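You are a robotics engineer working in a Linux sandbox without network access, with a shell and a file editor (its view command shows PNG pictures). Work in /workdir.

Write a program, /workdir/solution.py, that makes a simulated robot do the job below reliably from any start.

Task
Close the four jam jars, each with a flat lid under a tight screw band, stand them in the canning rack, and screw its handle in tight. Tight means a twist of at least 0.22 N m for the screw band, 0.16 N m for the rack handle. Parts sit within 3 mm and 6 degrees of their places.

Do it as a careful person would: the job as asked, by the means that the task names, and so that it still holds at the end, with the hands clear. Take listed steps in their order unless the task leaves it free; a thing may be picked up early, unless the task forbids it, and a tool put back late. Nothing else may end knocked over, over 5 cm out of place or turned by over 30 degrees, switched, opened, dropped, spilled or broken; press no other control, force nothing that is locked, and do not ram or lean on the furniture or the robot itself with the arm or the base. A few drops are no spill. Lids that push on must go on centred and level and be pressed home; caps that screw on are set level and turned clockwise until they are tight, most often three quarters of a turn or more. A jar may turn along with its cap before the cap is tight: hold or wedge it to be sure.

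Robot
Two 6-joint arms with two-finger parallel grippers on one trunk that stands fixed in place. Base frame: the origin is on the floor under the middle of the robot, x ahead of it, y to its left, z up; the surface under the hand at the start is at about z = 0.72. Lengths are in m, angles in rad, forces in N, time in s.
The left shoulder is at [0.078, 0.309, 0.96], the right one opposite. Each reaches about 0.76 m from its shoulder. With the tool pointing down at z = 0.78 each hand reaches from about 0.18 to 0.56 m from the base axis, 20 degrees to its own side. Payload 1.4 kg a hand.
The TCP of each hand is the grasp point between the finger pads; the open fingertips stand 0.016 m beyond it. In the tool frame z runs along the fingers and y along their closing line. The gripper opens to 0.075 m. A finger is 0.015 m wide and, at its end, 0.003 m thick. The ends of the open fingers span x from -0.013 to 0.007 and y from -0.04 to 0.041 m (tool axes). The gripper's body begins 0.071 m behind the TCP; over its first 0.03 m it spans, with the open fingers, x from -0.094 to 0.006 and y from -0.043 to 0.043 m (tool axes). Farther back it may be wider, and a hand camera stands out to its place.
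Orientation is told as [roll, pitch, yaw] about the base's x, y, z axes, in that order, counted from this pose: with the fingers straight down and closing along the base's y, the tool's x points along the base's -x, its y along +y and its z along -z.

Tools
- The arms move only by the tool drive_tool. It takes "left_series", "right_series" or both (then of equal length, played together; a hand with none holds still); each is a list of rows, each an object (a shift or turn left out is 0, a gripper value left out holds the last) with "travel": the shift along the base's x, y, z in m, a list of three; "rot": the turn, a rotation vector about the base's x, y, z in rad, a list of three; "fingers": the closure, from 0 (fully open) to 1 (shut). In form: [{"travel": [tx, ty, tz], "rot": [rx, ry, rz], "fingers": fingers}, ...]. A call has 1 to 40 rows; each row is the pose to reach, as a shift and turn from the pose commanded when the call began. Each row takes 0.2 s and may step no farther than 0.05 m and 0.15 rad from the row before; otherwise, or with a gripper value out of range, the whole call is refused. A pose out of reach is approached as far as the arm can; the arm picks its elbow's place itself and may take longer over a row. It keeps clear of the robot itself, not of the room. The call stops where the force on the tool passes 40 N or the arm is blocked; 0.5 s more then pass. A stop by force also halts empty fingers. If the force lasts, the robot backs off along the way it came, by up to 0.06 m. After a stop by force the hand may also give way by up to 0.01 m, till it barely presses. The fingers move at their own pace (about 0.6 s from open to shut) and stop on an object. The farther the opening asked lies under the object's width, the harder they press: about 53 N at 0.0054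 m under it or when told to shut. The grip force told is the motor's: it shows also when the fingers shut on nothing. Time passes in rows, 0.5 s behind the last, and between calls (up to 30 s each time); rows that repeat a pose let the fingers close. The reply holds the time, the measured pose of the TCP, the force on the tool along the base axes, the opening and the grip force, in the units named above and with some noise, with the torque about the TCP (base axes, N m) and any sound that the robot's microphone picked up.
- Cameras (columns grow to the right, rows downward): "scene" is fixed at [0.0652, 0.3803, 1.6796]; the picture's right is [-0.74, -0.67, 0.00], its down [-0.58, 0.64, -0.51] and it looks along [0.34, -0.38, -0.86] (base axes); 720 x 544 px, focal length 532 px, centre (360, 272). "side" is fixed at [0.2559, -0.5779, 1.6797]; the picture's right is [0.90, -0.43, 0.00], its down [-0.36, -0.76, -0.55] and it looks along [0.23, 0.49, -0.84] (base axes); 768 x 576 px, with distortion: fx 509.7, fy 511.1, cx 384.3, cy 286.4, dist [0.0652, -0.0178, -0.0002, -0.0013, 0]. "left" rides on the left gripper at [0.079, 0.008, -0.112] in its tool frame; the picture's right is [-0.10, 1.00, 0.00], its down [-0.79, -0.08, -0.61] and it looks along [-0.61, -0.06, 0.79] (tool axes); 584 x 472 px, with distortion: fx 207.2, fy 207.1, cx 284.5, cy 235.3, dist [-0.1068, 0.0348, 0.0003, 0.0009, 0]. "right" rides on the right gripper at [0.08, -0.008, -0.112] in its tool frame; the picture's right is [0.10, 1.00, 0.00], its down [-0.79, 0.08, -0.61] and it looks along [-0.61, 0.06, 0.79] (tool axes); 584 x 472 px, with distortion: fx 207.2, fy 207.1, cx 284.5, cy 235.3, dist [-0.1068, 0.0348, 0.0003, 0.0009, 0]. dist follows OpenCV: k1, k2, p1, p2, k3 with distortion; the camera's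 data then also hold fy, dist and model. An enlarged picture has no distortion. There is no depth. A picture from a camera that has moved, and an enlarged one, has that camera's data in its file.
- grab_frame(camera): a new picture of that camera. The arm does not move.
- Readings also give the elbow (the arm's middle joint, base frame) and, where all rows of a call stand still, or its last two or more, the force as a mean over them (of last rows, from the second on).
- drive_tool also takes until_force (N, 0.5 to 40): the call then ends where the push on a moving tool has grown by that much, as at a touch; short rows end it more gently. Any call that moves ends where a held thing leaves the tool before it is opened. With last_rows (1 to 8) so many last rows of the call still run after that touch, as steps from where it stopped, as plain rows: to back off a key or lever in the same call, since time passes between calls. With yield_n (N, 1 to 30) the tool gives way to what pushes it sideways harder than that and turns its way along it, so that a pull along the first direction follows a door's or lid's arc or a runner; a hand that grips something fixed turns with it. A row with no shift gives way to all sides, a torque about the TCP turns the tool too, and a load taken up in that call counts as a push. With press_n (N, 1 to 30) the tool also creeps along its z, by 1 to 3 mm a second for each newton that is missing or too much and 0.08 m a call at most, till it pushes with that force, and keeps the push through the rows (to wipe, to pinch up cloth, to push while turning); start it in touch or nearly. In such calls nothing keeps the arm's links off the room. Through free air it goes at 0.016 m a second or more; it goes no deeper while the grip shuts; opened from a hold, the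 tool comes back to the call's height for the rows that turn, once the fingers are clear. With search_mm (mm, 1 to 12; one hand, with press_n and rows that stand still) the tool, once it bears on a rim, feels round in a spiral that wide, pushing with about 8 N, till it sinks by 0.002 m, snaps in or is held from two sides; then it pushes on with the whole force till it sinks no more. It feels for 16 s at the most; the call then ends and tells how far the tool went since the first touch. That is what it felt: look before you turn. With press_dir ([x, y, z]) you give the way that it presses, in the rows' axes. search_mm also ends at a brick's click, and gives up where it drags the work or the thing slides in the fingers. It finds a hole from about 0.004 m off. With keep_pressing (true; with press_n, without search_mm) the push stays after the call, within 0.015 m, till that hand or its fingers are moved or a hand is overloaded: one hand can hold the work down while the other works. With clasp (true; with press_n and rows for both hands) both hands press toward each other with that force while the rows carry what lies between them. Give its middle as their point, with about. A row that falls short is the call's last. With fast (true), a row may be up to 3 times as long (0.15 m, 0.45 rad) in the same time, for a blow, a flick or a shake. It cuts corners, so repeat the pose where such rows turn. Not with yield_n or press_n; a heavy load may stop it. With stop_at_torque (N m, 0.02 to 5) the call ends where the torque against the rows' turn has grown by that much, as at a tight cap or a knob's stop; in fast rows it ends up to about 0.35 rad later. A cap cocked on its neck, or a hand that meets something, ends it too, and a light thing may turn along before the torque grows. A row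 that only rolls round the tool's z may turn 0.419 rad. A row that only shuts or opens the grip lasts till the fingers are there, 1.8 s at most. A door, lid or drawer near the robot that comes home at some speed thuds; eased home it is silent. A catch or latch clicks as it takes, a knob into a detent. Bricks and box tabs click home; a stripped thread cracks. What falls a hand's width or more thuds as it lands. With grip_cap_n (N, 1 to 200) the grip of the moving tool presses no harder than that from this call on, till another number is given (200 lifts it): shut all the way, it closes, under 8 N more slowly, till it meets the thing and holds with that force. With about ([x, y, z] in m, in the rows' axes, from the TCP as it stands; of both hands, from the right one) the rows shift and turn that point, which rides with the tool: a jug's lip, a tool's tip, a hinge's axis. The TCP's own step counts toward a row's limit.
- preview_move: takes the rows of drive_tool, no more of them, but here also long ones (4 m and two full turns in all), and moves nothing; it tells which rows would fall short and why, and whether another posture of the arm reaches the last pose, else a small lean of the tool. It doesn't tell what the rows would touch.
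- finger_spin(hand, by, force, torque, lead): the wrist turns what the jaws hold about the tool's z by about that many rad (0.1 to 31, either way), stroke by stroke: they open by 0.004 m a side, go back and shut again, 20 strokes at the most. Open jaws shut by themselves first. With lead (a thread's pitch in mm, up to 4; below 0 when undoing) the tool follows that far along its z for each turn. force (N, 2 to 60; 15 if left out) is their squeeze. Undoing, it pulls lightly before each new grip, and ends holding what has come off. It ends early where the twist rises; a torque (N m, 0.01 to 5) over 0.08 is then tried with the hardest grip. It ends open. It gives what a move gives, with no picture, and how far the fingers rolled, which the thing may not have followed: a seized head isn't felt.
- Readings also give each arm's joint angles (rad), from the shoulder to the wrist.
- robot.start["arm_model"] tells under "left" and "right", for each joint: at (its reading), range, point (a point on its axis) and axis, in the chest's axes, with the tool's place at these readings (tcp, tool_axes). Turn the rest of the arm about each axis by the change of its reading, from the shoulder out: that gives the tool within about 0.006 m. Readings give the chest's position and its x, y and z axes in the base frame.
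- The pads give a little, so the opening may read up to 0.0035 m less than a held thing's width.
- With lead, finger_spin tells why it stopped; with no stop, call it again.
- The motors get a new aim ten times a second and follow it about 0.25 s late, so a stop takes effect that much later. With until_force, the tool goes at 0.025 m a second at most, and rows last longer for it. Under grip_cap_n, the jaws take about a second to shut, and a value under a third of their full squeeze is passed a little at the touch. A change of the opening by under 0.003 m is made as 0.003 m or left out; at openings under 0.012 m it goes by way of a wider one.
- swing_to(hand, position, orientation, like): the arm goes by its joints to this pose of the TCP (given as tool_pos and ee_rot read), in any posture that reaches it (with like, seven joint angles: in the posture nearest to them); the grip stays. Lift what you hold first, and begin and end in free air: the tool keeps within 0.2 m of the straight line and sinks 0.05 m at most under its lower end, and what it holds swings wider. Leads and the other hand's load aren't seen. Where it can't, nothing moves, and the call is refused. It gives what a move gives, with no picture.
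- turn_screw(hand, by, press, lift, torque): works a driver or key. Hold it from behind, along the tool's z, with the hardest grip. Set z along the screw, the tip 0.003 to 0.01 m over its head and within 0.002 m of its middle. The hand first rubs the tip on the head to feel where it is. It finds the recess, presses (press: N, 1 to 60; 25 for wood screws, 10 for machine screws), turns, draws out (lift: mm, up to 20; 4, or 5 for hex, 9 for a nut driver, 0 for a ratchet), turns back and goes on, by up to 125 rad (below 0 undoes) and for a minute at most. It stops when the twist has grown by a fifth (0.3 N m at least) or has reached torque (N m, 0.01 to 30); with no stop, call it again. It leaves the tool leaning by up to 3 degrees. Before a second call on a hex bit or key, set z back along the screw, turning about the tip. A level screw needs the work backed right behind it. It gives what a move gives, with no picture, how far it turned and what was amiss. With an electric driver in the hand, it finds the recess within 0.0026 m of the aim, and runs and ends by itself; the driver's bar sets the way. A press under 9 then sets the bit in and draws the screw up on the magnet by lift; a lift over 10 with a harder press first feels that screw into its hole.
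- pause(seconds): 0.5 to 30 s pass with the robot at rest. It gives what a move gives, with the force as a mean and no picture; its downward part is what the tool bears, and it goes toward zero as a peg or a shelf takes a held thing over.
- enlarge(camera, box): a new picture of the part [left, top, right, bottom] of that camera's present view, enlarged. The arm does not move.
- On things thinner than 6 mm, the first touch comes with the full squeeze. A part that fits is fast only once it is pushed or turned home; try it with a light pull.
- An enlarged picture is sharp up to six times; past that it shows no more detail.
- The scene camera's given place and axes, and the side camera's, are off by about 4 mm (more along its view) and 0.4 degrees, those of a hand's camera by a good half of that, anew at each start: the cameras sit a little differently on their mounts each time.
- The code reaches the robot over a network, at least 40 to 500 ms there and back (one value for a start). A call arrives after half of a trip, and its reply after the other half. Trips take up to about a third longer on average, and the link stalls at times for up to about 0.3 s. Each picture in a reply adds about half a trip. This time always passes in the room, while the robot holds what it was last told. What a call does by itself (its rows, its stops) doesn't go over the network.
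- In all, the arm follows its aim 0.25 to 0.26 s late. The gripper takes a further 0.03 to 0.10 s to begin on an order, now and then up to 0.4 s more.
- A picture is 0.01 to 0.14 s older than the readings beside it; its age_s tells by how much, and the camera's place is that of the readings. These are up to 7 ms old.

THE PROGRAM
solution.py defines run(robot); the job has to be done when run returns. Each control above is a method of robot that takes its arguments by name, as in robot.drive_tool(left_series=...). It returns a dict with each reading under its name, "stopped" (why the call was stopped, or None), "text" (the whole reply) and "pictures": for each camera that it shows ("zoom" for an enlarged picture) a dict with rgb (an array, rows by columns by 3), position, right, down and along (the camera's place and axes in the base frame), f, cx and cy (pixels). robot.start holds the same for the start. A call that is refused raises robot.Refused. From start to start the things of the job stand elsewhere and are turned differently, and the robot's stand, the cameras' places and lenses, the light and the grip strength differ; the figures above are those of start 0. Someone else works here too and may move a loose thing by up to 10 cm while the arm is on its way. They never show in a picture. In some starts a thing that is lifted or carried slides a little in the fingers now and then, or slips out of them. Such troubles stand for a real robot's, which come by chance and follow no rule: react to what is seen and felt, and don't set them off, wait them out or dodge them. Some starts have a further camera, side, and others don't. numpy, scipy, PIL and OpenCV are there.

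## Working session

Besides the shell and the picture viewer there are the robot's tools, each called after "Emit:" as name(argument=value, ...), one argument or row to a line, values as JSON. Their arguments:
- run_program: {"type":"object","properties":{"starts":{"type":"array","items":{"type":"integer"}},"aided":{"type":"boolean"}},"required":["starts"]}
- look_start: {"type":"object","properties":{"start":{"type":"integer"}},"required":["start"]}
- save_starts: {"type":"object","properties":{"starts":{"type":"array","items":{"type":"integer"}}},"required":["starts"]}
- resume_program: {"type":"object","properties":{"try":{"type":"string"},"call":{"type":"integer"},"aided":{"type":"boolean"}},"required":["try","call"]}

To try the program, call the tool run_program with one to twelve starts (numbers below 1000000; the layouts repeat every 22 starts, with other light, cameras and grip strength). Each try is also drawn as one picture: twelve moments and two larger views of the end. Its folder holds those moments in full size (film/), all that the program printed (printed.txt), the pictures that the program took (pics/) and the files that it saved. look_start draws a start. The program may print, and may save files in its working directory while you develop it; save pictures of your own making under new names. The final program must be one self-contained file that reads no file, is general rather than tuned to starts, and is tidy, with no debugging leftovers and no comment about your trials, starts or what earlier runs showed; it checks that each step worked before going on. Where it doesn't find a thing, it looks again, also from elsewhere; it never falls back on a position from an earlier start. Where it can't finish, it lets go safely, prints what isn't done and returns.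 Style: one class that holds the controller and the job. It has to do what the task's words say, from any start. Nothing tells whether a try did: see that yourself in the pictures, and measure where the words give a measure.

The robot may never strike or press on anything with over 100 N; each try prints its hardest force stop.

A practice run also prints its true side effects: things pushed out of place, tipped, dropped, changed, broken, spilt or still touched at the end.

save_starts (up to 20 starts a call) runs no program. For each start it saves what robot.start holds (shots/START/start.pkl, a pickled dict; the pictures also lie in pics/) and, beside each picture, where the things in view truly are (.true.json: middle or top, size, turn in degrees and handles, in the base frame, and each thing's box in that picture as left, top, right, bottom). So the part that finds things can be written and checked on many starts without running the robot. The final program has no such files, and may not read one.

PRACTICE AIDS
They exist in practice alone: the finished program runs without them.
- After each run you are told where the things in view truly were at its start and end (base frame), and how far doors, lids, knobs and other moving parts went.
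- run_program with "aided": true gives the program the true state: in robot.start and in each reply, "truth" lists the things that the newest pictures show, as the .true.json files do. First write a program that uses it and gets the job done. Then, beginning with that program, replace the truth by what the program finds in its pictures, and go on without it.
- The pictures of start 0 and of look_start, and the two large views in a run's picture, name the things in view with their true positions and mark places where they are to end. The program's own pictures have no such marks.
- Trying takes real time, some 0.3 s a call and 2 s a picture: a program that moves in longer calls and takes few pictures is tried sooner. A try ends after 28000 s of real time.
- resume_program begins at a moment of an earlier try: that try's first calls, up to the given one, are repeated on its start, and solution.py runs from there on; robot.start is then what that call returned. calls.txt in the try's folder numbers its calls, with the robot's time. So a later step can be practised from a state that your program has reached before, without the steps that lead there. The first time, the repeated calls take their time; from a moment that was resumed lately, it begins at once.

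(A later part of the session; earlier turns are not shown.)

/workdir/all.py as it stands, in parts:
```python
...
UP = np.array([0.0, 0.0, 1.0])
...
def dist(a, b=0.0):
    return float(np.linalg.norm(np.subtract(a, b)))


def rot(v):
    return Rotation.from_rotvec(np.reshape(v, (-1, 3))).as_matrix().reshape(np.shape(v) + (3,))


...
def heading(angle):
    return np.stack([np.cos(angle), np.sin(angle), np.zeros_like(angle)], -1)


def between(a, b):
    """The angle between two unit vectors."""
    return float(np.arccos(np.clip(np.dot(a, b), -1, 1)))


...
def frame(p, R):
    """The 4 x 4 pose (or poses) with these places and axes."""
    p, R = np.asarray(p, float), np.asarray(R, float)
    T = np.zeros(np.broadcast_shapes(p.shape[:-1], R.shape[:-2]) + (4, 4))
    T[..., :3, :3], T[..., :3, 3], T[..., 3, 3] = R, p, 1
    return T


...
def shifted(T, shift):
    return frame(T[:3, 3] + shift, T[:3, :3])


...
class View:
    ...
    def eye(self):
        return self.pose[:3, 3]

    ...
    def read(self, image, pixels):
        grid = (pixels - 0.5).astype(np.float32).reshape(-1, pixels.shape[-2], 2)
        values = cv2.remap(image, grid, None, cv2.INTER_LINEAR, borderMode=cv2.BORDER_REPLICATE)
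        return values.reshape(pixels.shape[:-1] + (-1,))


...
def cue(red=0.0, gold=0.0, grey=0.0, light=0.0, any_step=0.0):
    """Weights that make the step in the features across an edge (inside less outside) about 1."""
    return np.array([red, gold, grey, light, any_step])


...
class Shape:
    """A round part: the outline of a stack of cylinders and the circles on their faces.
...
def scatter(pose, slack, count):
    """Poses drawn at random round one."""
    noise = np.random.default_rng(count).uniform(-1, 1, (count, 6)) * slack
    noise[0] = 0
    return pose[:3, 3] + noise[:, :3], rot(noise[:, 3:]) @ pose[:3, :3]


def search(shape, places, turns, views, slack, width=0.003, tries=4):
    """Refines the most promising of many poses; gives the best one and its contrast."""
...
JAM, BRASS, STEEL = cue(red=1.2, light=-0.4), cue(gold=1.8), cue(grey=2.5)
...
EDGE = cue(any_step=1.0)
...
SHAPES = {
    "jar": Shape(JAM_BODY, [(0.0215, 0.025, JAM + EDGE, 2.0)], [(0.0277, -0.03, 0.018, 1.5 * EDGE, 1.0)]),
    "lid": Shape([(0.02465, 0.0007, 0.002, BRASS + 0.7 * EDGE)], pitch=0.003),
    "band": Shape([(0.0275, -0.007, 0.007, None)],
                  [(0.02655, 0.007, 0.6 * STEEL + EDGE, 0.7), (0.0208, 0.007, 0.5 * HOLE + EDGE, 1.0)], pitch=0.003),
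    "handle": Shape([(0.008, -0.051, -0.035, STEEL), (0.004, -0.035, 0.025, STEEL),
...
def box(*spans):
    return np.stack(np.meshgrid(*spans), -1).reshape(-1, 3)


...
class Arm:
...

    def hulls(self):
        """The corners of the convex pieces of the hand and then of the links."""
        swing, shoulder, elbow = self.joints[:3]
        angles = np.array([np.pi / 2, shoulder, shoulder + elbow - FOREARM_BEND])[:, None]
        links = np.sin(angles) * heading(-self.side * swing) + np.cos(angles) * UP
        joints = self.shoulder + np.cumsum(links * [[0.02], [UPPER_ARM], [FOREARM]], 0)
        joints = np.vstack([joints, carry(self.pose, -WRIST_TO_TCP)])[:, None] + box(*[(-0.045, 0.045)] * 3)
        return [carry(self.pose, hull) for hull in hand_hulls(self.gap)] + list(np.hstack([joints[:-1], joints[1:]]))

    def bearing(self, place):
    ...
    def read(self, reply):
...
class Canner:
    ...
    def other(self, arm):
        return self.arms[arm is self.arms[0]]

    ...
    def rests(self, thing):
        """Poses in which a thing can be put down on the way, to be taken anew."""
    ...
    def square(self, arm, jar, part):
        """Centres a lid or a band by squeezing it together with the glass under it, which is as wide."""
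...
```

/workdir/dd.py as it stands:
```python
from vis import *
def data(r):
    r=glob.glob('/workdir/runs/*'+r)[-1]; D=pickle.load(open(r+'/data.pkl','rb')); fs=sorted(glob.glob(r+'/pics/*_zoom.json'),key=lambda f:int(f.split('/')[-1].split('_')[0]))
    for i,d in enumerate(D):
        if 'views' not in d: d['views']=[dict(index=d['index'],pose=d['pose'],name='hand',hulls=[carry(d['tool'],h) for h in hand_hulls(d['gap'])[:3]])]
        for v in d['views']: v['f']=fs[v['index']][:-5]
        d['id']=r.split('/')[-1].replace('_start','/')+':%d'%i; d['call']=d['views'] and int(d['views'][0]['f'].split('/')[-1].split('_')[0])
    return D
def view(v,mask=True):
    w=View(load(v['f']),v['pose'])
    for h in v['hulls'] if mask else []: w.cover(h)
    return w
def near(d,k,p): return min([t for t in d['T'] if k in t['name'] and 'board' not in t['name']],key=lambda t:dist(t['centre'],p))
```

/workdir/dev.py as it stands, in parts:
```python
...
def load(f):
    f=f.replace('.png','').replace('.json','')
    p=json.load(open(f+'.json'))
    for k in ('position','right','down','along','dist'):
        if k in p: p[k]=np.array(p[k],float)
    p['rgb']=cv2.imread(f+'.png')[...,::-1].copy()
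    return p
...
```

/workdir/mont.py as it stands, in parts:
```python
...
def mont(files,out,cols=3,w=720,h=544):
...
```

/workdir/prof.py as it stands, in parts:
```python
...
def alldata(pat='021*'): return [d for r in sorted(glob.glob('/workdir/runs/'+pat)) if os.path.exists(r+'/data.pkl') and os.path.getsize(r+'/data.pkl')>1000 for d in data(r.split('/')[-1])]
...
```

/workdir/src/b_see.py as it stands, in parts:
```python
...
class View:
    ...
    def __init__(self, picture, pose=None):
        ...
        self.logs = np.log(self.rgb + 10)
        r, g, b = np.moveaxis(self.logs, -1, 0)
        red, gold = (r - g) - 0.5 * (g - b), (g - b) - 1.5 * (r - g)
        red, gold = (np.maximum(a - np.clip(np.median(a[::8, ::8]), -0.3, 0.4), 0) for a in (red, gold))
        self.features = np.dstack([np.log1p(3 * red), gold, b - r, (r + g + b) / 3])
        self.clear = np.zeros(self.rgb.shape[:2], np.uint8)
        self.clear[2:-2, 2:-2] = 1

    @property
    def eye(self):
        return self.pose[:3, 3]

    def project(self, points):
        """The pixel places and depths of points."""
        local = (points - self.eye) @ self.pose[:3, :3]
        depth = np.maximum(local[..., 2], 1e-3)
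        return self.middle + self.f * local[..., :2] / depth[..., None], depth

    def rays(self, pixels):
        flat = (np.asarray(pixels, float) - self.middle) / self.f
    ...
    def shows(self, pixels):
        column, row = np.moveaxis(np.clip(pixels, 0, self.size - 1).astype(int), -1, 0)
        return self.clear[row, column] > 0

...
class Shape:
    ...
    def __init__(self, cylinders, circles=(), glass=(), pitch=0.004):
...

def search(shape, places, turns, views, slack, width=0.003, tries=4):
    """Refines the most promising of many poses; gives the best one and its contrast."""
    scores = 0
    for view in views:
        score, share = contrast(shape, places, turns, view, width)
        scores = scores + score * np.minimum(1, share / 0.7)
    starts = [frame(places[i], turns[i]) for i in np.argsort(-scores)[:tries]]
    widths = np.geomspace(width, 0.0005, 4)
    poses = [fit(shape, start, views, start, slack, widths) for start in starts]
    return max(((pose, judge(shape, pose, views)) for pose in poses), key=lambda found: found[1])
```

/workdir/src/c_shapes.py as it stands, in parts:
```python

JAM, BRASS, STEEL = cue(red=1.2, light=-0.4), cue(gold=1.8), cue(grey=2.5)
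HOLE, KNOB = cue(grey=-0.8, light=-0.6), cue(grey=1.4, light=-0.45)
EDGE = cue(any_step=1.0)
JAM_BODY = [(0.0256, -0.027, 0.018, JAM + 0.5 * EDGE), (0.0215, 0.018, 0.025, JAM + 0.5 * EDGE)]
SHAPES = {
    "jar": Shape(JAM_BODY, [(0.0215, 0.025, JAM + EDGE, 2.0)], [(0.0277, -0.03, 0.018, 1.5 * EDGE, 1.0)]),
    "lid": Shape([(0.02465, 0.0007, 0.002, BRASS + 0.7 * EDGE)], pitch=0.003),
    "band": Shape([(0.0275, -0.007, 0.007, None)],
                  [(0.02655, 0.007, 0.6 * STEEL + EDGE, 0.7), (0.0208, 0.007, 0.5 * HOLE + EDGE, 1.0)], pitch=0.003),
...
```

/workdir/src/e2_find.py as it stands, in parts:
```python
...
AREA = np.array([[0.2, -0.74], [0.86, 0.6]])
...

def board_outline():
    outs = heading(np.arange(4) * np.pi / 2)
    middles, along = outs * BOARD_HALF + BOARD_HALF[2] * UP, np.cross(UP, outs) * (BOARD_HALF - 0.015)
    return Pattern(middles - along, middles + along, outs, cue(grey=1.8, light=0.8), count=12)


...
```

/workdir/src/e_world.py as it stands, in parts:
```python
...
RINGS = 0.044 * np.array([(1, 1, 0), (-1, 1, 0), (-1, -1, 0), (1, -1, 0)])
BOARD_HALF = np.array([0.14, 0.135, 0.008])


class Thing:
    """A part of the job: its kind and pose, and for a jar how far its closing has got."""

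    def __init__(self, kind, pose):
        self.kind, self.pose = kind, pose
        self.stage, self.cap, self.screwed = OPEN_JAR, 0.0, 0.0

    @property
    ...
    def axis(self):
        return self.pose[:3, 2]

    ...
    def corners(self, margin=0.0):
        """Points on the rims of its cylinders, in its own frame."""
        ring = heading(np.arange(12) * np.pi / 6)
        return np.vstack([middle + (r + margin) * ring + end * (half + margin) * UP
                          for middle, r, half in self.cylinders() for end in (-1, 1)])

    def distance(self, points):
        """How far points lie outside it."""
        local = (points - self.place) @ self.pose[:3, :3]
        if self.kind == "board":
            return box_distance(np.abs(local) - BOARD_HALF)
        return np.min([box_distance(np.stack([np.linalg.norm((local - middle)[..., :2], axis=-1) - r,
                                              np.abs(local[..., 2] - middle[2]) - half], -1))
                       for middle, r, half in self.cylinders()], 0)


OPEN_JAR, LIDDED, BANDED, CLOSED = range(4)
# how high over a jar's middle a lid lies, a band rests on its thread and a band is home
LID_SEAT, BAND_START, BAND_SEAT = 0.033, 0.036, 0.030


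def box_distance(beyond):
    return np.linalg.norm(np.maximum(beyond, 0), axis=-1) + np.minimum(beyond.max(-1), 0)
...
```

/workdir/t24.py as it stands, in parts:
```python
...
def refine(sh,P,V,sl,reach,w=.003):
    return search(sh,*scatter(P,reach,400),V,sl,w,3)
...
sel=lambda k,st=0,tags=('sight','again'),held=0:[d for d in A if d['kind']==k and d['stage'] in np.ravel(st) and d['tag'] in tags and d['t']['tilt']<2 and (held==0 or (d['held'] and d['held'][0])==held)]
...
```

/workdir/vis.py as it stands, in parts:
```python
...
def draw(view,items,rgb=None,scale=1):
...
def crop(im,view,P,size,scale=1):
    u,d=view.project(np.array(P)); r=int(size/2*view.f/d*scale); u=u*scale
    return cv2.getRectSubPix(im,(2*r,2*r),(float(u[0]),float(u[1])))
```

View /workdir/v/m.png

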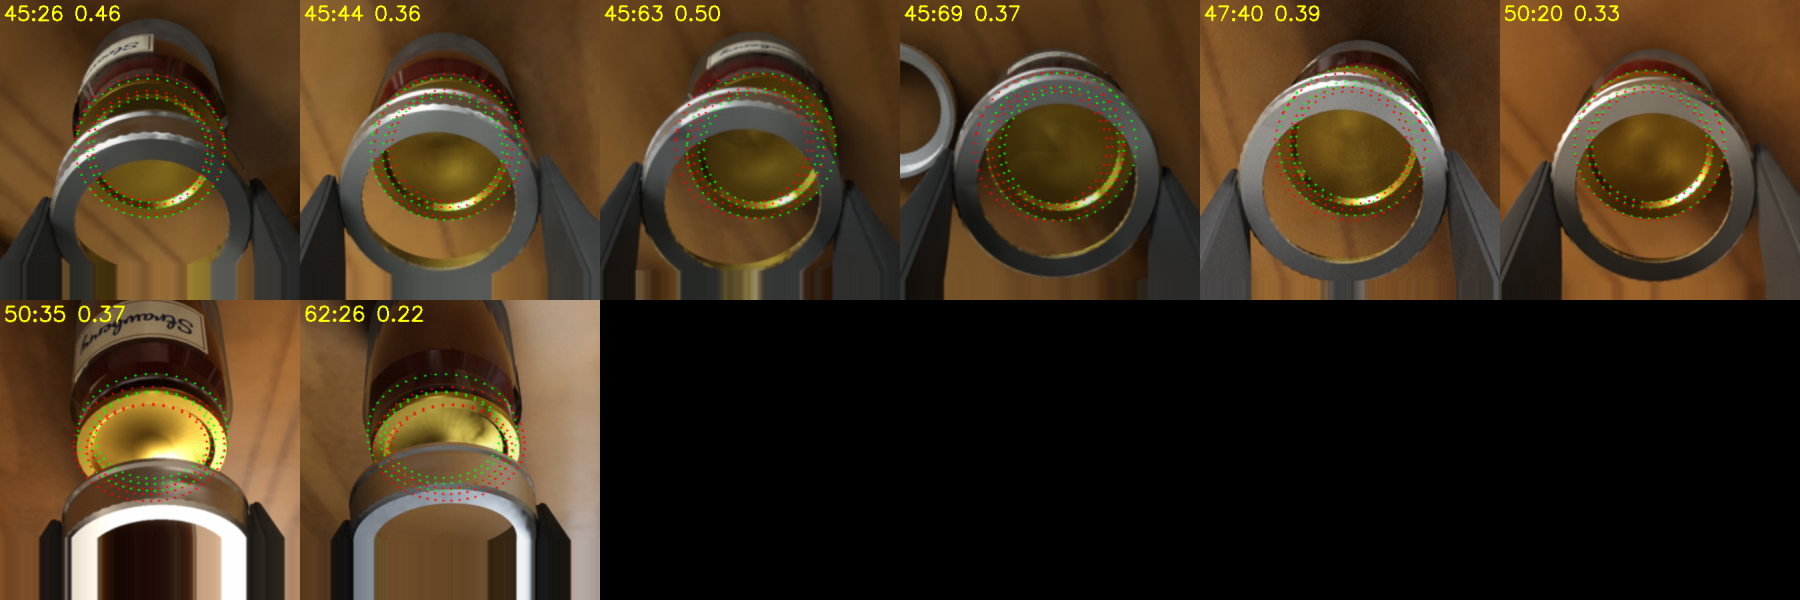

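```bash
cd /workdir; cat > t26.py <<'E'
from t24 import *
E=EDGE; J2=cue(red=1.,light=-.8)
B=lambda c,lo=-.027:[(0.0256,lo,0.018,c),(0.0215,0.018,0.025,c)]
C={'a':SHAPES['jar'],
 'b':Shape(B(JAM+.7*E),[(.0215,.025,.4*JAM+1.6*E,2.)],[(.0277,-.03,.018,1.5*E,.5)]),
 'c':Shape(B(J2+.7*E),[(.0215,.025,cue(red=.6)+1.6*E,2.),(.024,.0325,1.5*E,.5)],[(.0277,-.03,.018,1.5*E+cue(light=-.5),.5)]),
 'd':Shape(B(J2+.7*E),[(.0215,.025,cue(red=.6)+1.6*E,2.)]),
 'e':Shape([(0.0256,-.027,0.018,J2+.7*E),(.0215,.018,.025,None)],[(.0215,.025,cue(red=.6)+1.6*E,2.5)],[(.0277,-.031,.018,cue(red=.4,light=-.6)+E,.7)]),
}
S=[d for d in sel('jar') if dist(near(d,'lid',d['t']['centre'])['centre'],d['t']['centre'])>.05]
VV=[view(d['views'][0]) for d in S]
for k in sys.argv[1:]:
    sh=C[k]; R=[]; rng=np.random.default_rng(0)
    for d,v in zip(S,VV):
        P0=frame(d['t']['centre'],np.eye(3)); r=np.array([.007,.007,.002,0,0,0]); sl=np.array([.005,.005,.0004,1e-4,1e-4,.01])
        P,sc=refine(sh,shifted(P0,rng.uniform(-1,1,3)*[.005,.005,0]),[v],sl,r); F=[]
        for _ in range(2):
            Q=shifted(P0,heading(rng.uniform(0,6.3))*rng.uniform(.025,.05))
            if all(dist(t['centre'],Q[:3,3])>.024 for t in d['T'] if 'jam jar' in t['name']):
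                Q,f=refine(sh,Q,[v],sl,r); F.append(f*(dist(Q[:3,3],P0[:3,3])>.01))
        R.append([dist(P[:2,3],P0[:2,3])*1e3,(P-P0)[2,3]*1e3,sc,max(F+[0])])
    R=np.array(R); print(k,len(R),'xy',np.percentile(R[:,0],[50,90,100]).round(1),'z',R[:,1].mean().round(2),'true',np.percentile(R[:,2],[0,5,20,50]).round(2),'false',np.percentile(R[:,3],[50,90,100]).round(2),'margin',np.sort(R[:,2]-R[:,3])[:3].round(2))
E
python3 t26.py a b > m1.txt & python3 t26.py c d e; wait; cat m1.txt
```

```text
c 69 xy [1.7 2.9 4.5] z 0.33 true [0.29 0.34 0.43 0.55] false [0.15 0.25 0.36] margin [-0.05  0.02  0.15]
d 69 xy [1.9 3.6 7.2] z 0.31 true [0.26 0.35 0.47 0.62] false [0.18 0.29 0.4 ] margin [-0.05 -0.03  0.1 ]
e 69 xy [1.8 3.3 4.6] z 0.12 true [0.31 0.35 0.44 0.55] false [0.16 0.25 0.38] margin [-0.02  0.09  0.12]
a 69 xy [1.8 3.  6.9] z 0.23 true [0.26 0.32 0.39 0.52] false [0.12 0.23 0.42] margin [0.02 0.03 0.08]
b 69 xy [1.7 3.  4.7] z 0.3 true [0.22 0.38 0.45 0.58] false [0.15 0.27 0.46] margin [0.03 0.08 0.11]
```

```bash
cd /workdir; python3 - <<'E'
s=open('src/c_shapes.py').read()
a=s.index('JAM_BODY = '); b=s.index('PLATE =')
s=s[:a]+'''JAM_BODY = (0.0256, -0.027, 0.018, cue(red=1.0, light=-0.8) + 0.7 * EDGE)
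GLASS = (0.0277, -0.031, 0.018, cue(red=0.4, light=-0.6) + EDGE, 0.7)
BAND_OUTSIDE, BAND_INSIDE = 0.6 * STEEL + EDGE, 0.5 * HOLE + EDGE
SHAPES = {
    "jar": Shape([JAM_BODY, (0.0215, 0.018, 0.025, None)], [(0.0215, 0.025, cue(red=0.6) + 1.6 * EDGE, 2.5)], [GLASS]),
    "banded jar": Shape([JAM_BODY, (0.028, 0.023, 0.037, BAND_OUTSIDE)], [(0.0209, 0.037, BAND_INSIDE, 1.0)], [GLASS]),
    "lid": Shape([(0.02465, 0.0007, 0.002, BRASS + 0.7 * EDGE)],
                 [(0.0206, 0.002, 1.5 * EDGE, 0.5), (0.01905, 0.002, 1.5 * EDGE, 0.0)], pitch=0.003),
    "band": Shape([(0.0275, -0.007, 0.007, None)],
                  [(0.02666, 0.007, BAND_OUTSIDE, 0.7), (0.0209, 0.007, BAND_INSIDE, 1.0)], pitch=0.003),
    "handle": Shape([(0.008, -0.051, -0.035, STEEL), (0.004, -0.035, 0.025, STEEL),
                     (0.0155, 0.028, 0.046, KNOB), (0.011, 0.046, 0.051, KNOB)], pitch=0.003),
}
'''+s[b:]
s=s.replace('''Shape([(0.02465, 0.0007, 0.002, BRASS + 0.7 * EDGE)],
                 [(0.0206, 0.002, 1.5 * EDGE, 0.5), (0.01905, 0.002, 1.5 * EDGE, 0.0)], pitch=0.003),''','''Shape([(0.02465, 0.0007, 0.002, None)], [(0.0206, 0.002, EDGE, 0.7), (0.01905, 0.0007, EDGE, 0.7)], [(0.02465, 0.0007, 0.002, BRASS + 0.7 * EDGE, 1.0)], pitch=0.003),''').replace('(0.02465, 0.0007, 0.002, None)','(0.02465, 0.0, 0.0007, None)')
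open('src/c_shapes.py','w').write(s)
E
cat > t27.py <<'E'
from prof import *
A=alldata('021*')+alldata('016*'); ims=[]; E=EDGE
sh=Shape([(0.008,-0.051,-0.035,.5*STEEL+E),(0.004,-0.035,0.025,.5*STEEL+E),(0.0155,0.028,0.046,KNOB+.5*E),(0.011,0.046,0.051,KNOB+.5*E)],pitch=0.003)
for d in A:
    if d['kind']=='handle':
        V=[view(v) for v in d['views']]; P0=frame(d['t']['centre'],d['guess'][:3,:3]); sl=np.array([.003,.003,.003,.1,.1,.1]); P,sc=search(sh,*scatter(P0,sl,400),V,sl); print(d['id'],d['tag'],len(V),((P-P0)[:3,3]*1e3).round(1),d['t']['tilt'],np.degrees(between(P[:3,2],UP)).round(1),round(sc,2))
        for v in V: ims.append(crop(draw(v,[(sh,P)]),v,P[:3,3],.125))
mont(ims[:15],'v/m.png',5,370,370)
E
python3 t27.py
```

```text
021/54:96 sight 3 [-1.5 -0.8 -1. ] 73 72.9 0.56
021/54:97 held 3 [-0.3 -0.1 -0.8] 1 1.6 0.44
021/54:99 over 3 [-0.6 -0.2 -1.3] 3 3.4 0.38
016/0:0 sight 1 [ 0.4 -0.6 -4.9] 84 83.9 0.61
016/0:1 held 1 [ 1.2 -2.  -3.8] 3 2.5 0.46
016/0:3 over 1 [-3.3  1.3 -4.5] 4 7.9 0.44
016/0:4 down 1 [ 1.2 -1.6 -0.5] 4 1.9 0.44
016/0:5 sight 1 [0. 0. 0.] 108 0.0 0.0
016/12:0 sight 1 [ 3.9 -0.5 -5.1] 84 79.0 0.75
016/12:1 held 1 [ 1.9 -3.1 -3.7] 84 82.0 0.89
016/12:2 laid 1 [ 1.2 -2.9 -2.8] 84 82.5 0.83
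016/12:3 sight 1 [-0.2 -1.7  0.1] 84 84.0 0.8
016/12:4 held 1 [-2.  -0.3 -0.7] 5 1.5 0.65
016/12:6 over 1 [-2.5 -0.9 -0.5] 6 1.9 0.61
016/12:7 down 1 [-3.4 -3.5 -3.2] 9 1.7 0.64
016/7:0 sight 1 [ 3.8  2.8 -0.6] 96 95.9 0.74
016/7:1 held 1 [-1.8  2.  -2. ] 1 1.8 0.32
016/7:3 over 1 [-1.4  2.2 -0.7] 3 3.9 0.31
016/7:4 down 1 [-1.6  3.1 -1.1] 3 4.1 0.3
016/7:5 sight 1 [0. 0. 0.] 96 0.0 0.0
```

View /workdir/v/m.png

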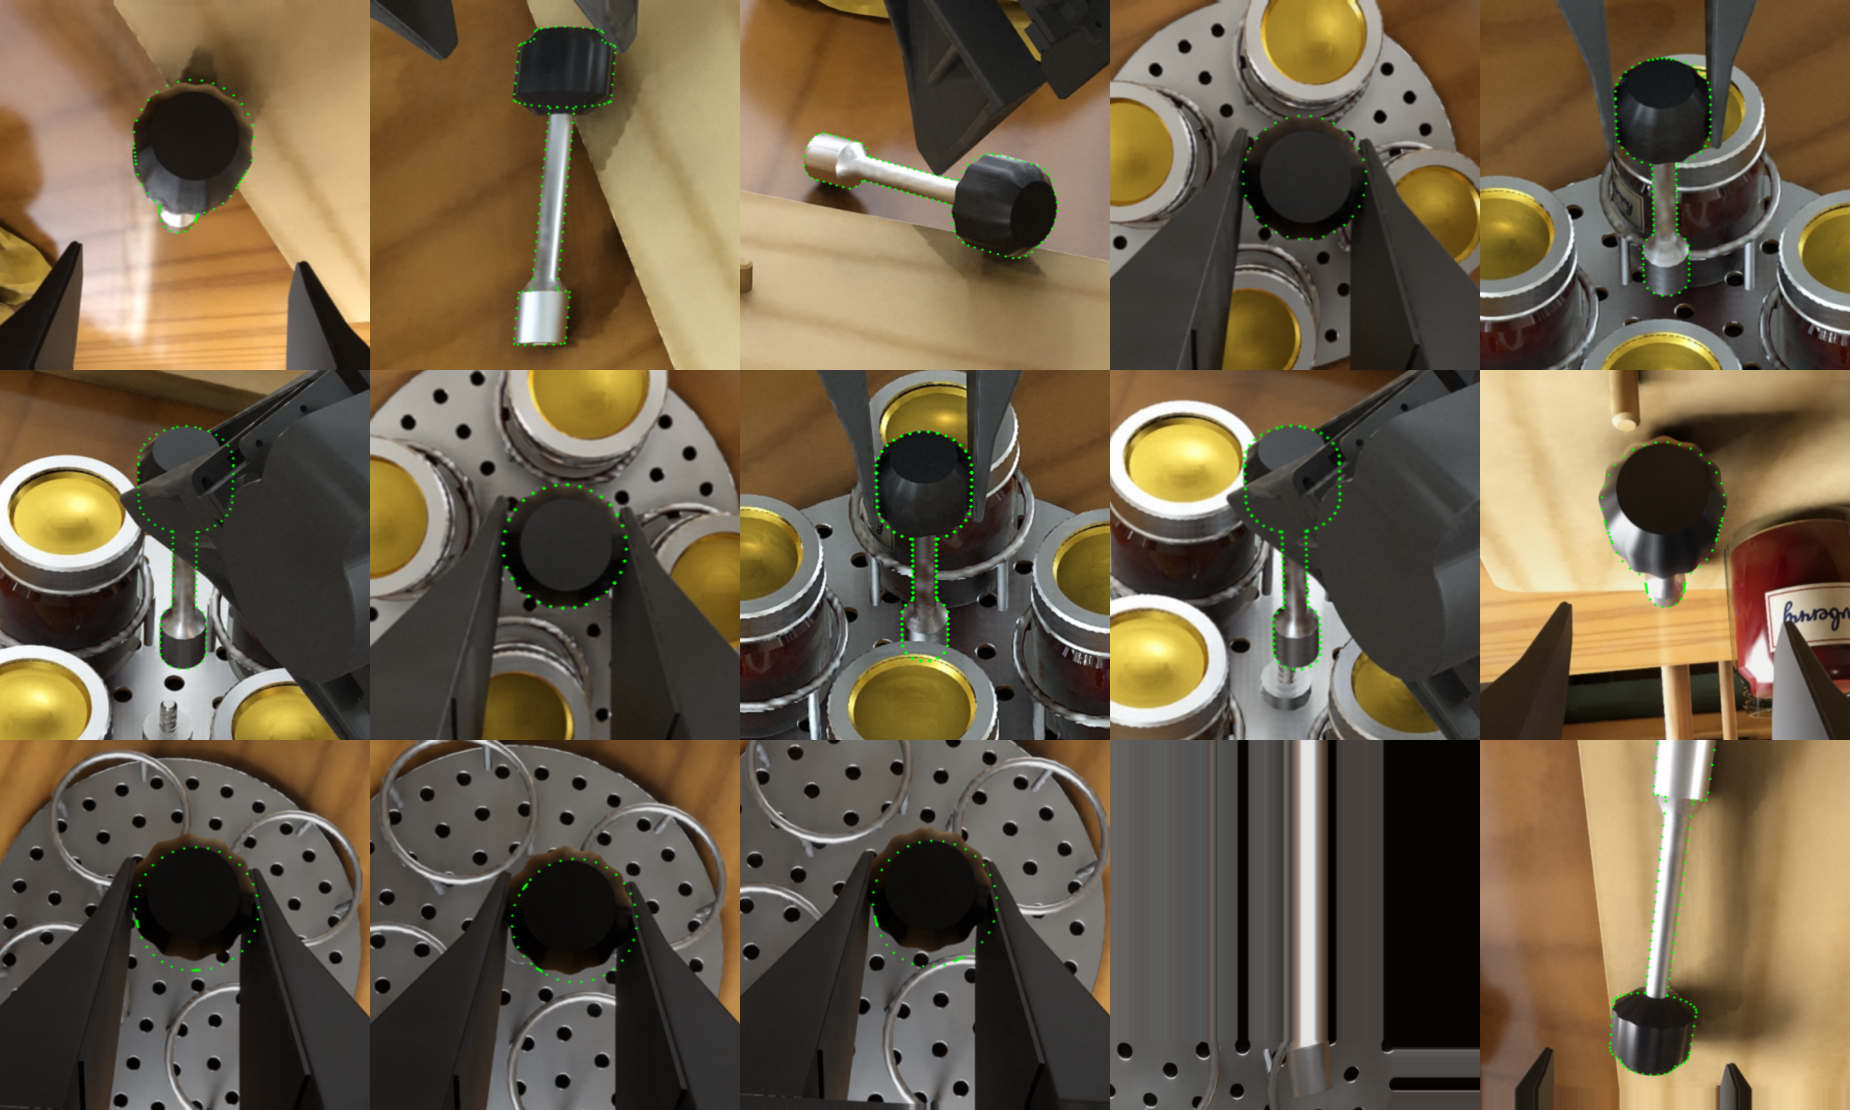

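```bash
cd /workdir
python3 - <<'E'
def sub(f,a,b,n=1):
    s=open(f).read(); assert s.count(a)==n,(f,a,s.count(a)); open(f,'w').write(s.replace(a,b))
s=open('src/c_shapes.py').read()
a=s.index('JAM, BRASS'); b=s.index('PLATE =')
s=s[:a]+'''JAM, BRASS, STEEL = cue(red=1.0, light=-0.8), cue(gold=1.8), cue(grey=2.5)
HOLE, KNOB, EDGE = cue(grey=-0.8, light=-0.6), cue(grey=1.4, light=-0.45), cue(any_step=1.0)
JAM_BODY = (0.0256, -0.027, 0.018, JAM + 0.7 * EDGE)
GLASS = (0.0277, -0.031, 0.018, cue(red=0.4, light=-0.6) + EDGE, 0.7)
METAL, OPENING = 0.6 * STEEL + EDGE, 0.5 * HOLE + EDGE
JAR = Shape([JAM_BODY, (0.0215, 0.018, 0.025, None)], [(0.0215, 0.025, cue(red=0.6) + 1.6 * EDGE, 2.5)], [GLASS])
BANDED_JAR = Shape([JAM_BODY, (0.028, 0.023, 0.037, METAL)], [(0.0209, 0.037, OPENING, 1.0)], [GLASS])
LID = Shape([(0.02465, 0.0, 0.0007, None)], [(0.0206, 0.002, EDGE, 0.7), (0.01905, 0.0007, EDGE, 0.7)],
            [(0.02465, 0.0007, 0.002, BRASS + 0.7 * EDGE, 1.0)], pitch=0.003)
BAND = Shape([(0.0275, -0.007, 0.007, None)], [(0.02666, 0.007, METAL, 0.7), (0.0209, 0.007, OPENING, 1.0)],
             pitch=0.003)
HANDLE = Shape([(0.0077, -0.051, -0.036, METAL), (0.0038, -0.036, 0.025, METAL), (0.0155, 0.029, 0.045, KNOB + EDGE / 2),
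                (0.011, 0.045, 0.051, KNOB + EDGE / 2)], pitch=0.003)
'''+s[b:]
open('src/c_shapes.py','w').write(s)
sub('src/b_see.py','''def search(shape''','''def search(shape''')
s=open('src/e2_find.py').read()
s=s[:s.index('AREA = ')]+'''AREA = np.array([[0.16, -0.74], [0.86, 0.5]])
CELL = 0.002
# how a thing is looked for: its kind and stage, the cue, radius and hollow of its blob, how far along its axis
# that blob lies, and its ways to rest, each as (lowest middle, highest middle, least tilt, most tilt)
Form = namedtuple("Form", "kind stage colour radius hollow height rests")
STANDING = [(0.753, 0.757, 0, 0), (0.769, 0.769, 0, 0)]
LYING = [(0.748, 0.748, 1.55, 1.59), (0.764, 0.764, 1.55, 1.59), (0.747, 0.77, 0.2, 1.9)]
FORMS = [Form("jar", BANDED, STEEL, 0.024, True, 0.037, STANDING),
         Form("jar", BANDED, cue(red=1.2, light=-0.4), 0.026, False, 0.0, LYING),
         Form("jar", LIDDED, BRASS, 0.022, False, 0.035, STANDING),
         Form("jar", OPEN_JAR, cue(red=1.2, light=-0.4), 0.026, False, 0.0, STANDING + LYING),
         Form("band", 0, STEEL, 0.024, True, 0.007,
              [(0.727, 0.727, 0, 0), (0.743, 0.743, 0, 0), (0.73, 0.75, 0.1, 0.6), (0.785, 0.797, 0, 0.5)]),
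         Form("lid", 0, BRASS, 0.022, False, 0.0,
              [(0.722, 0.722, 0, 0), (0.738, 0.747, 0, 0), (0.725, 0.749, 0, 0.6), (0.785, 0.79, 0, 0.2)]),
         Form("handle", 0, KNOB, 0.016, False, 0.038, [(0.73, 0.752, 1.2, 1.85), (0.73, 0.752, 1.35, 1.55)])]


def leads(form, view):
    """Places where the view shows a blob of this form, with their strengths."""
    x, y = np.meshgrid(*(np.arange(a, b, CELL) for a, b in AREA.T), indexing="ij")
    places = np.stack([x, y, form.rests[0][1] + 0.008 + form.height * (form.rests[0][3] == 0) + 0 * x], -1)
    pixels = view.project(places)[0]
    level = (view.read(view.features, pixels) @ form.colour[:4]).astype(np.float32)
    if not form.colour[2]:
        level = np.clip(level, 0, 2)
    spread = np.hypot(*np.mgrid[-24:25, -24:25]) * CELL
    inner = np.exp(-((spread - form.radius) / 0.005) ** 2) if form.hollow else 1.0 * (spread < 0.8 * form.radius)
    outer = (np.abs(spread - 1.4 * form.radius - 0.006) < 0.006) | form.hollow & (spread < 0.014)
    strength = cv2.filter2D(level, -1, (inner / inner.sum() - outer / outer.sum()).astype(np.float32))
    strength *= cv2.erode(view.shows(pixels).astype(np.uint8), np.ones((9, 9)))
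    peaks = (strength > 0.25) & (strength >= cv2.dilate(strength, np.ones((21, 21))))
    return list(zip(strength[peaks], places[peaks]))


def resting_poses(form, rest, place, eye, count=600):
    """Poses in one way of resting in which the blob of a form would be seen near a place."""
    random, (low, high, least, most) = np.random.default_rng(0), rest
    count = count if most else count // 2
    turns = rot(random.uniform(least, most, (count, 1)) * heading(random.uniform(0, 2 * np.pi, count)))
    blob, sight = turns[:, :, 2] * form.height, (place - eye) / (place - eye)[2]
    places = place + sight * (random.uniform(low, high, count) + blob[:, 2] - place[2])[:, None] - blob
    return places + random.uniform(-0.013, 0.013, places.shape) * [1, 1, 0], turns


def best_views(views, place, count=3):
    """The views that show a place largest, each from another standpoint."""
    chosen, round_it = [], place + 0.025 * heading(np.arange(4) * np.pi / 2)
    for view in sorted(views, key=lambda view: dist(view.eye, place) / view.f):
        if view.shows(view.project(round_it)[0]).all() and all(dist(view.eye, other.eye) > 0.02 for other in chosen):
            chosen.append(view)
    return chosen[:count]


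def find(form, views, known, most):
    """What looks like this form and isn't known yet, as (plainness, thing), the plainest first."""
    found, tried = [], []
    blobs = [(strength, place, view) for view in views for strength, place in leads(form, view)]
    for _, place, view in sorted(blobs, key=lambda blob: -blob[0]):
        showing = best_views(views, place)
        if len(tried) >= most or not showing or any(dist(place, other) < 0.015 for other in tried):
            continue
        if any(thing.kind == form.kind and thing.distance(place) < 0 for thing in known):
            continue
        tried.append(place)
        for rest in form.rests:
            places, turns = resting_poses(form, rest, place, view.eye)
            thing = Thing(form.kind, frame(places[0], turns[0]), form.stage)
            slack = [0.01, 0.01, 0.0005 + (rest[1] - rest[0]) / 10, *[1e-4 + 0.05 * bool(rest[3])] * 3]
            found.append((thing.match(places, turns, showing, slack, 0.004), thing))
    return sorted(found, key=lambda item: -item[0])


'''+s[s.index('def board_outline'):]
open('src/e2_find.py','w').write(s)
sub('src/e_world.py','''    def __init__(self, kind, pose):
        self.kind, self.pose = kind, pose
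        self.stage, self.cap, self.screwed = OPEN_JAR, 0.0, 0.0
''','''    def __init__(self, kind, pose, stage=OPEN_JAR):
        self.kind, self.pose = kind, pose
        self.stage, self.cap, self.screwed = stage, LID_SEAT, 0.0
''')
sub('src/e_world.py','''OPEN_JAR, LIDDED, BANDED, CLOSED = range(4)
# how high over a jar's middle a lid lies, a band rests on its thread and a band is home
LID_SEAT, BAND_START, BAND_SEAT = 0.033, 0.036, 0.030


''','')
sub('src/e_world.py','''BOARD_HALF = np.array([0.14, 0.135, 0.008])
''','''BOARD_HALF = np.array([0.14, 0.135, 0.008])
OPEN_JAR, LIDDED, BANDED, CLOSED = range(4)
# how high over a jar's middle a lid lies, a band rests on its thread and a band is home
LID_SEAT, BAND_START, BAND_SEAT = 0.033, 0.036, 0.030
''')
sub('src/e_world.py','''    @property
    def shape(self):
        return SHAPES[self.kind]
''','''    def mark(self):
        """The shape to know it by, how far along its axis that sits, and the least contrast that counts."""
        if self.stage == LIDDED:
            return LID, LID_SEAT, 0.3
        if self.stage >= BANDED:
            return (BAND, self.cap, 0.5) if self.axis[2] > 0.8 else (BANDED_JAR, 0.0, 0.27)
        return {"jar": (JAR, 0.0, 0.27), "lid": (LID, 0.0, 0.3), "band": (BAND, 0.0, 0.5),
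                "handle": (HANDLE, 0.0, 0.3)}[self.kind]

    def match(self, places, turns, views, slack, width=0.003):
        """Takes on the pose near one of these that fits the views best; tells how plain it is, from 1 up."""
        shape, height, least = self.mark()
        pose, score = search(shape, places + height * turns[:, :, 2], turns, views, slack, width)
        self.pose = pose @ frame(-height * UP, np.eye(3))
        return score / least
''')
sub('src/e_world.py','''    def distance(self, points):
        """How far points lie outside it."""''','''    def hulls(self):
        """The corners of the convex pieces that hide what lies behind it, in its own frame."""
        if self.kind != "band":
            return [self.corners(0.001)]
        wall = box((0.019, 0.0305), 0, (-0.008, 0.008)) @ rot(np.arange(13)[:, None] * np.pi / 6 * UP)
        return np.hstack([wall[:-1], wall[1:]])

    def distance(self, points):
        """How far points lie outside it."""''')
E
cat > t28.py <<'E'
import sys,time
from prof import *
def sets():
    out=[]
    for r in sorted(glob.glob('runs/021*')):
        d=data(r.split('/')[1])[0]; out.append((d['id'],[view(v) for v in d['views']],d['T']))
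    return out
E
python3 - <<'E'
import pickle
d=pickle.load(open('/workdir/v007.pkl','rb')); print(type(d),len(d)); k=list(d)[0] if isinstance(d,dict) else 0; x=d[k]; print(k,type(x),len(x),[type(y) for y in x][:5])
E
cat t12.py | head -30; cat off.py | head -30
```

```text
<class 'dict'> 10
runs/007_start0 <class 'tuple'> 2 [<class 'list'>, <class 'list'>]
from vis import *
import time,sys
D=pickle.load(open('v007.pkl','rb')); mode=sys.argv[1]
for r,(L,T) in list(D.items())[int(sys.argv[2])::2]:
    V=[View(load(f),P) for tag,f,h,P in L if tag[0] in {'both':('scene','survey'),'scene':('scene',),'hand':('survey',)}[mode]]; t0=time.time(); s=r[-7:]
    for k in SHAPES:
        tt=[t for t in T if k in t['name'] and 'board' not in t['name']]; s+=' |'+k[:3]
        for pose,sc in find(k,V)[:len(tt)+1]:
            t=min(tt,key=lambda t:dist(t['centre'],pose[:3,3])); e=dist(t['centre'],pose[:3,3])*1e3; ti=np.degrees(between(pose[:3,2],UP))-t['tilt']
            s+=' %d'%(sc*100)+('x' if e>30 else '' if e<5 and abs(ti)<6 else '(%d,%d)'%(e,ti))
    for side in(1,-1):
        pose,sc=find_board(V,side); tt=[t for t in T if 'board' in t['name']]; s+=' B%d(%d)'%(sc*100,min(dist(t['centre'][:2],pose[:2,3]) for t in tt)*1e3)
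    print(s,'%ds'%(time.time()-t0),flush=True)
# offline: calibrated views of the 007 runs
from vis import *
import time
def views007(r):
    Z,T=tagged(r); rk=[t for t in T if 'canning' in t['name']][0]; CAL=[o for o in pickle.load(open('cal.pkl','rb')) if o['run']==r]
    G=CAL[0]['G']; out=[]; arms={'left':Arm('left',1),'right':Arm('right',-1)}; rec=[]; fv={'left':[],'right':[]}; Es=None
    for (tag,f,e),o in zip(Z,CAL):
        h=e[2]['camera']; p=load(f); ok=o.get('sc',0)>.55
        if h=='scene':
            if ok: Es=G@inverse(o['F'])
            rec.append((tag,f,h,None,None)); continue
        a=arms[h]; a.read(e[4]); rec.append((tag,f,h,a.joints+a.play,o['X']))
        if ok: a.sightings.append((a.joints+a.play,o['X']@inverse(o['V'])@o['F'],G))
        if p['f']>280: fv[h].append(View(p,o['X']))
    for h,a in arms.items():
        sl=np.array([.007,.004,.007]+[.001]*3); F,sc=search(finger_outline(.075),*scatter(np.eye(4),sl,300),fv[h],sl,.002)
        a.usual[12:15]=-F[:3,3]; a.doubt[12:15]=.0007; a.calibrate()
    for tag,f,h,q,X in rec:
        out.append((tag,f,h,Es@camera_pose(load(f)) if h=='scene' else arms[h].pose_at(q)@arms[h].mount()@X,None if h=='scene' else arms[h].pose_at(q)))
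    return out,T
def mk(f,P,tool):
    v=View(load(f),P)
    if tool is not None:
        for hl in hand_hulls(.075): v.cover(carry(tool,hl))
    return v
if __name__=='__main__': pickle.dump({r:views007(r) for r in RUNS},open('v007.pkl','wb'))
```

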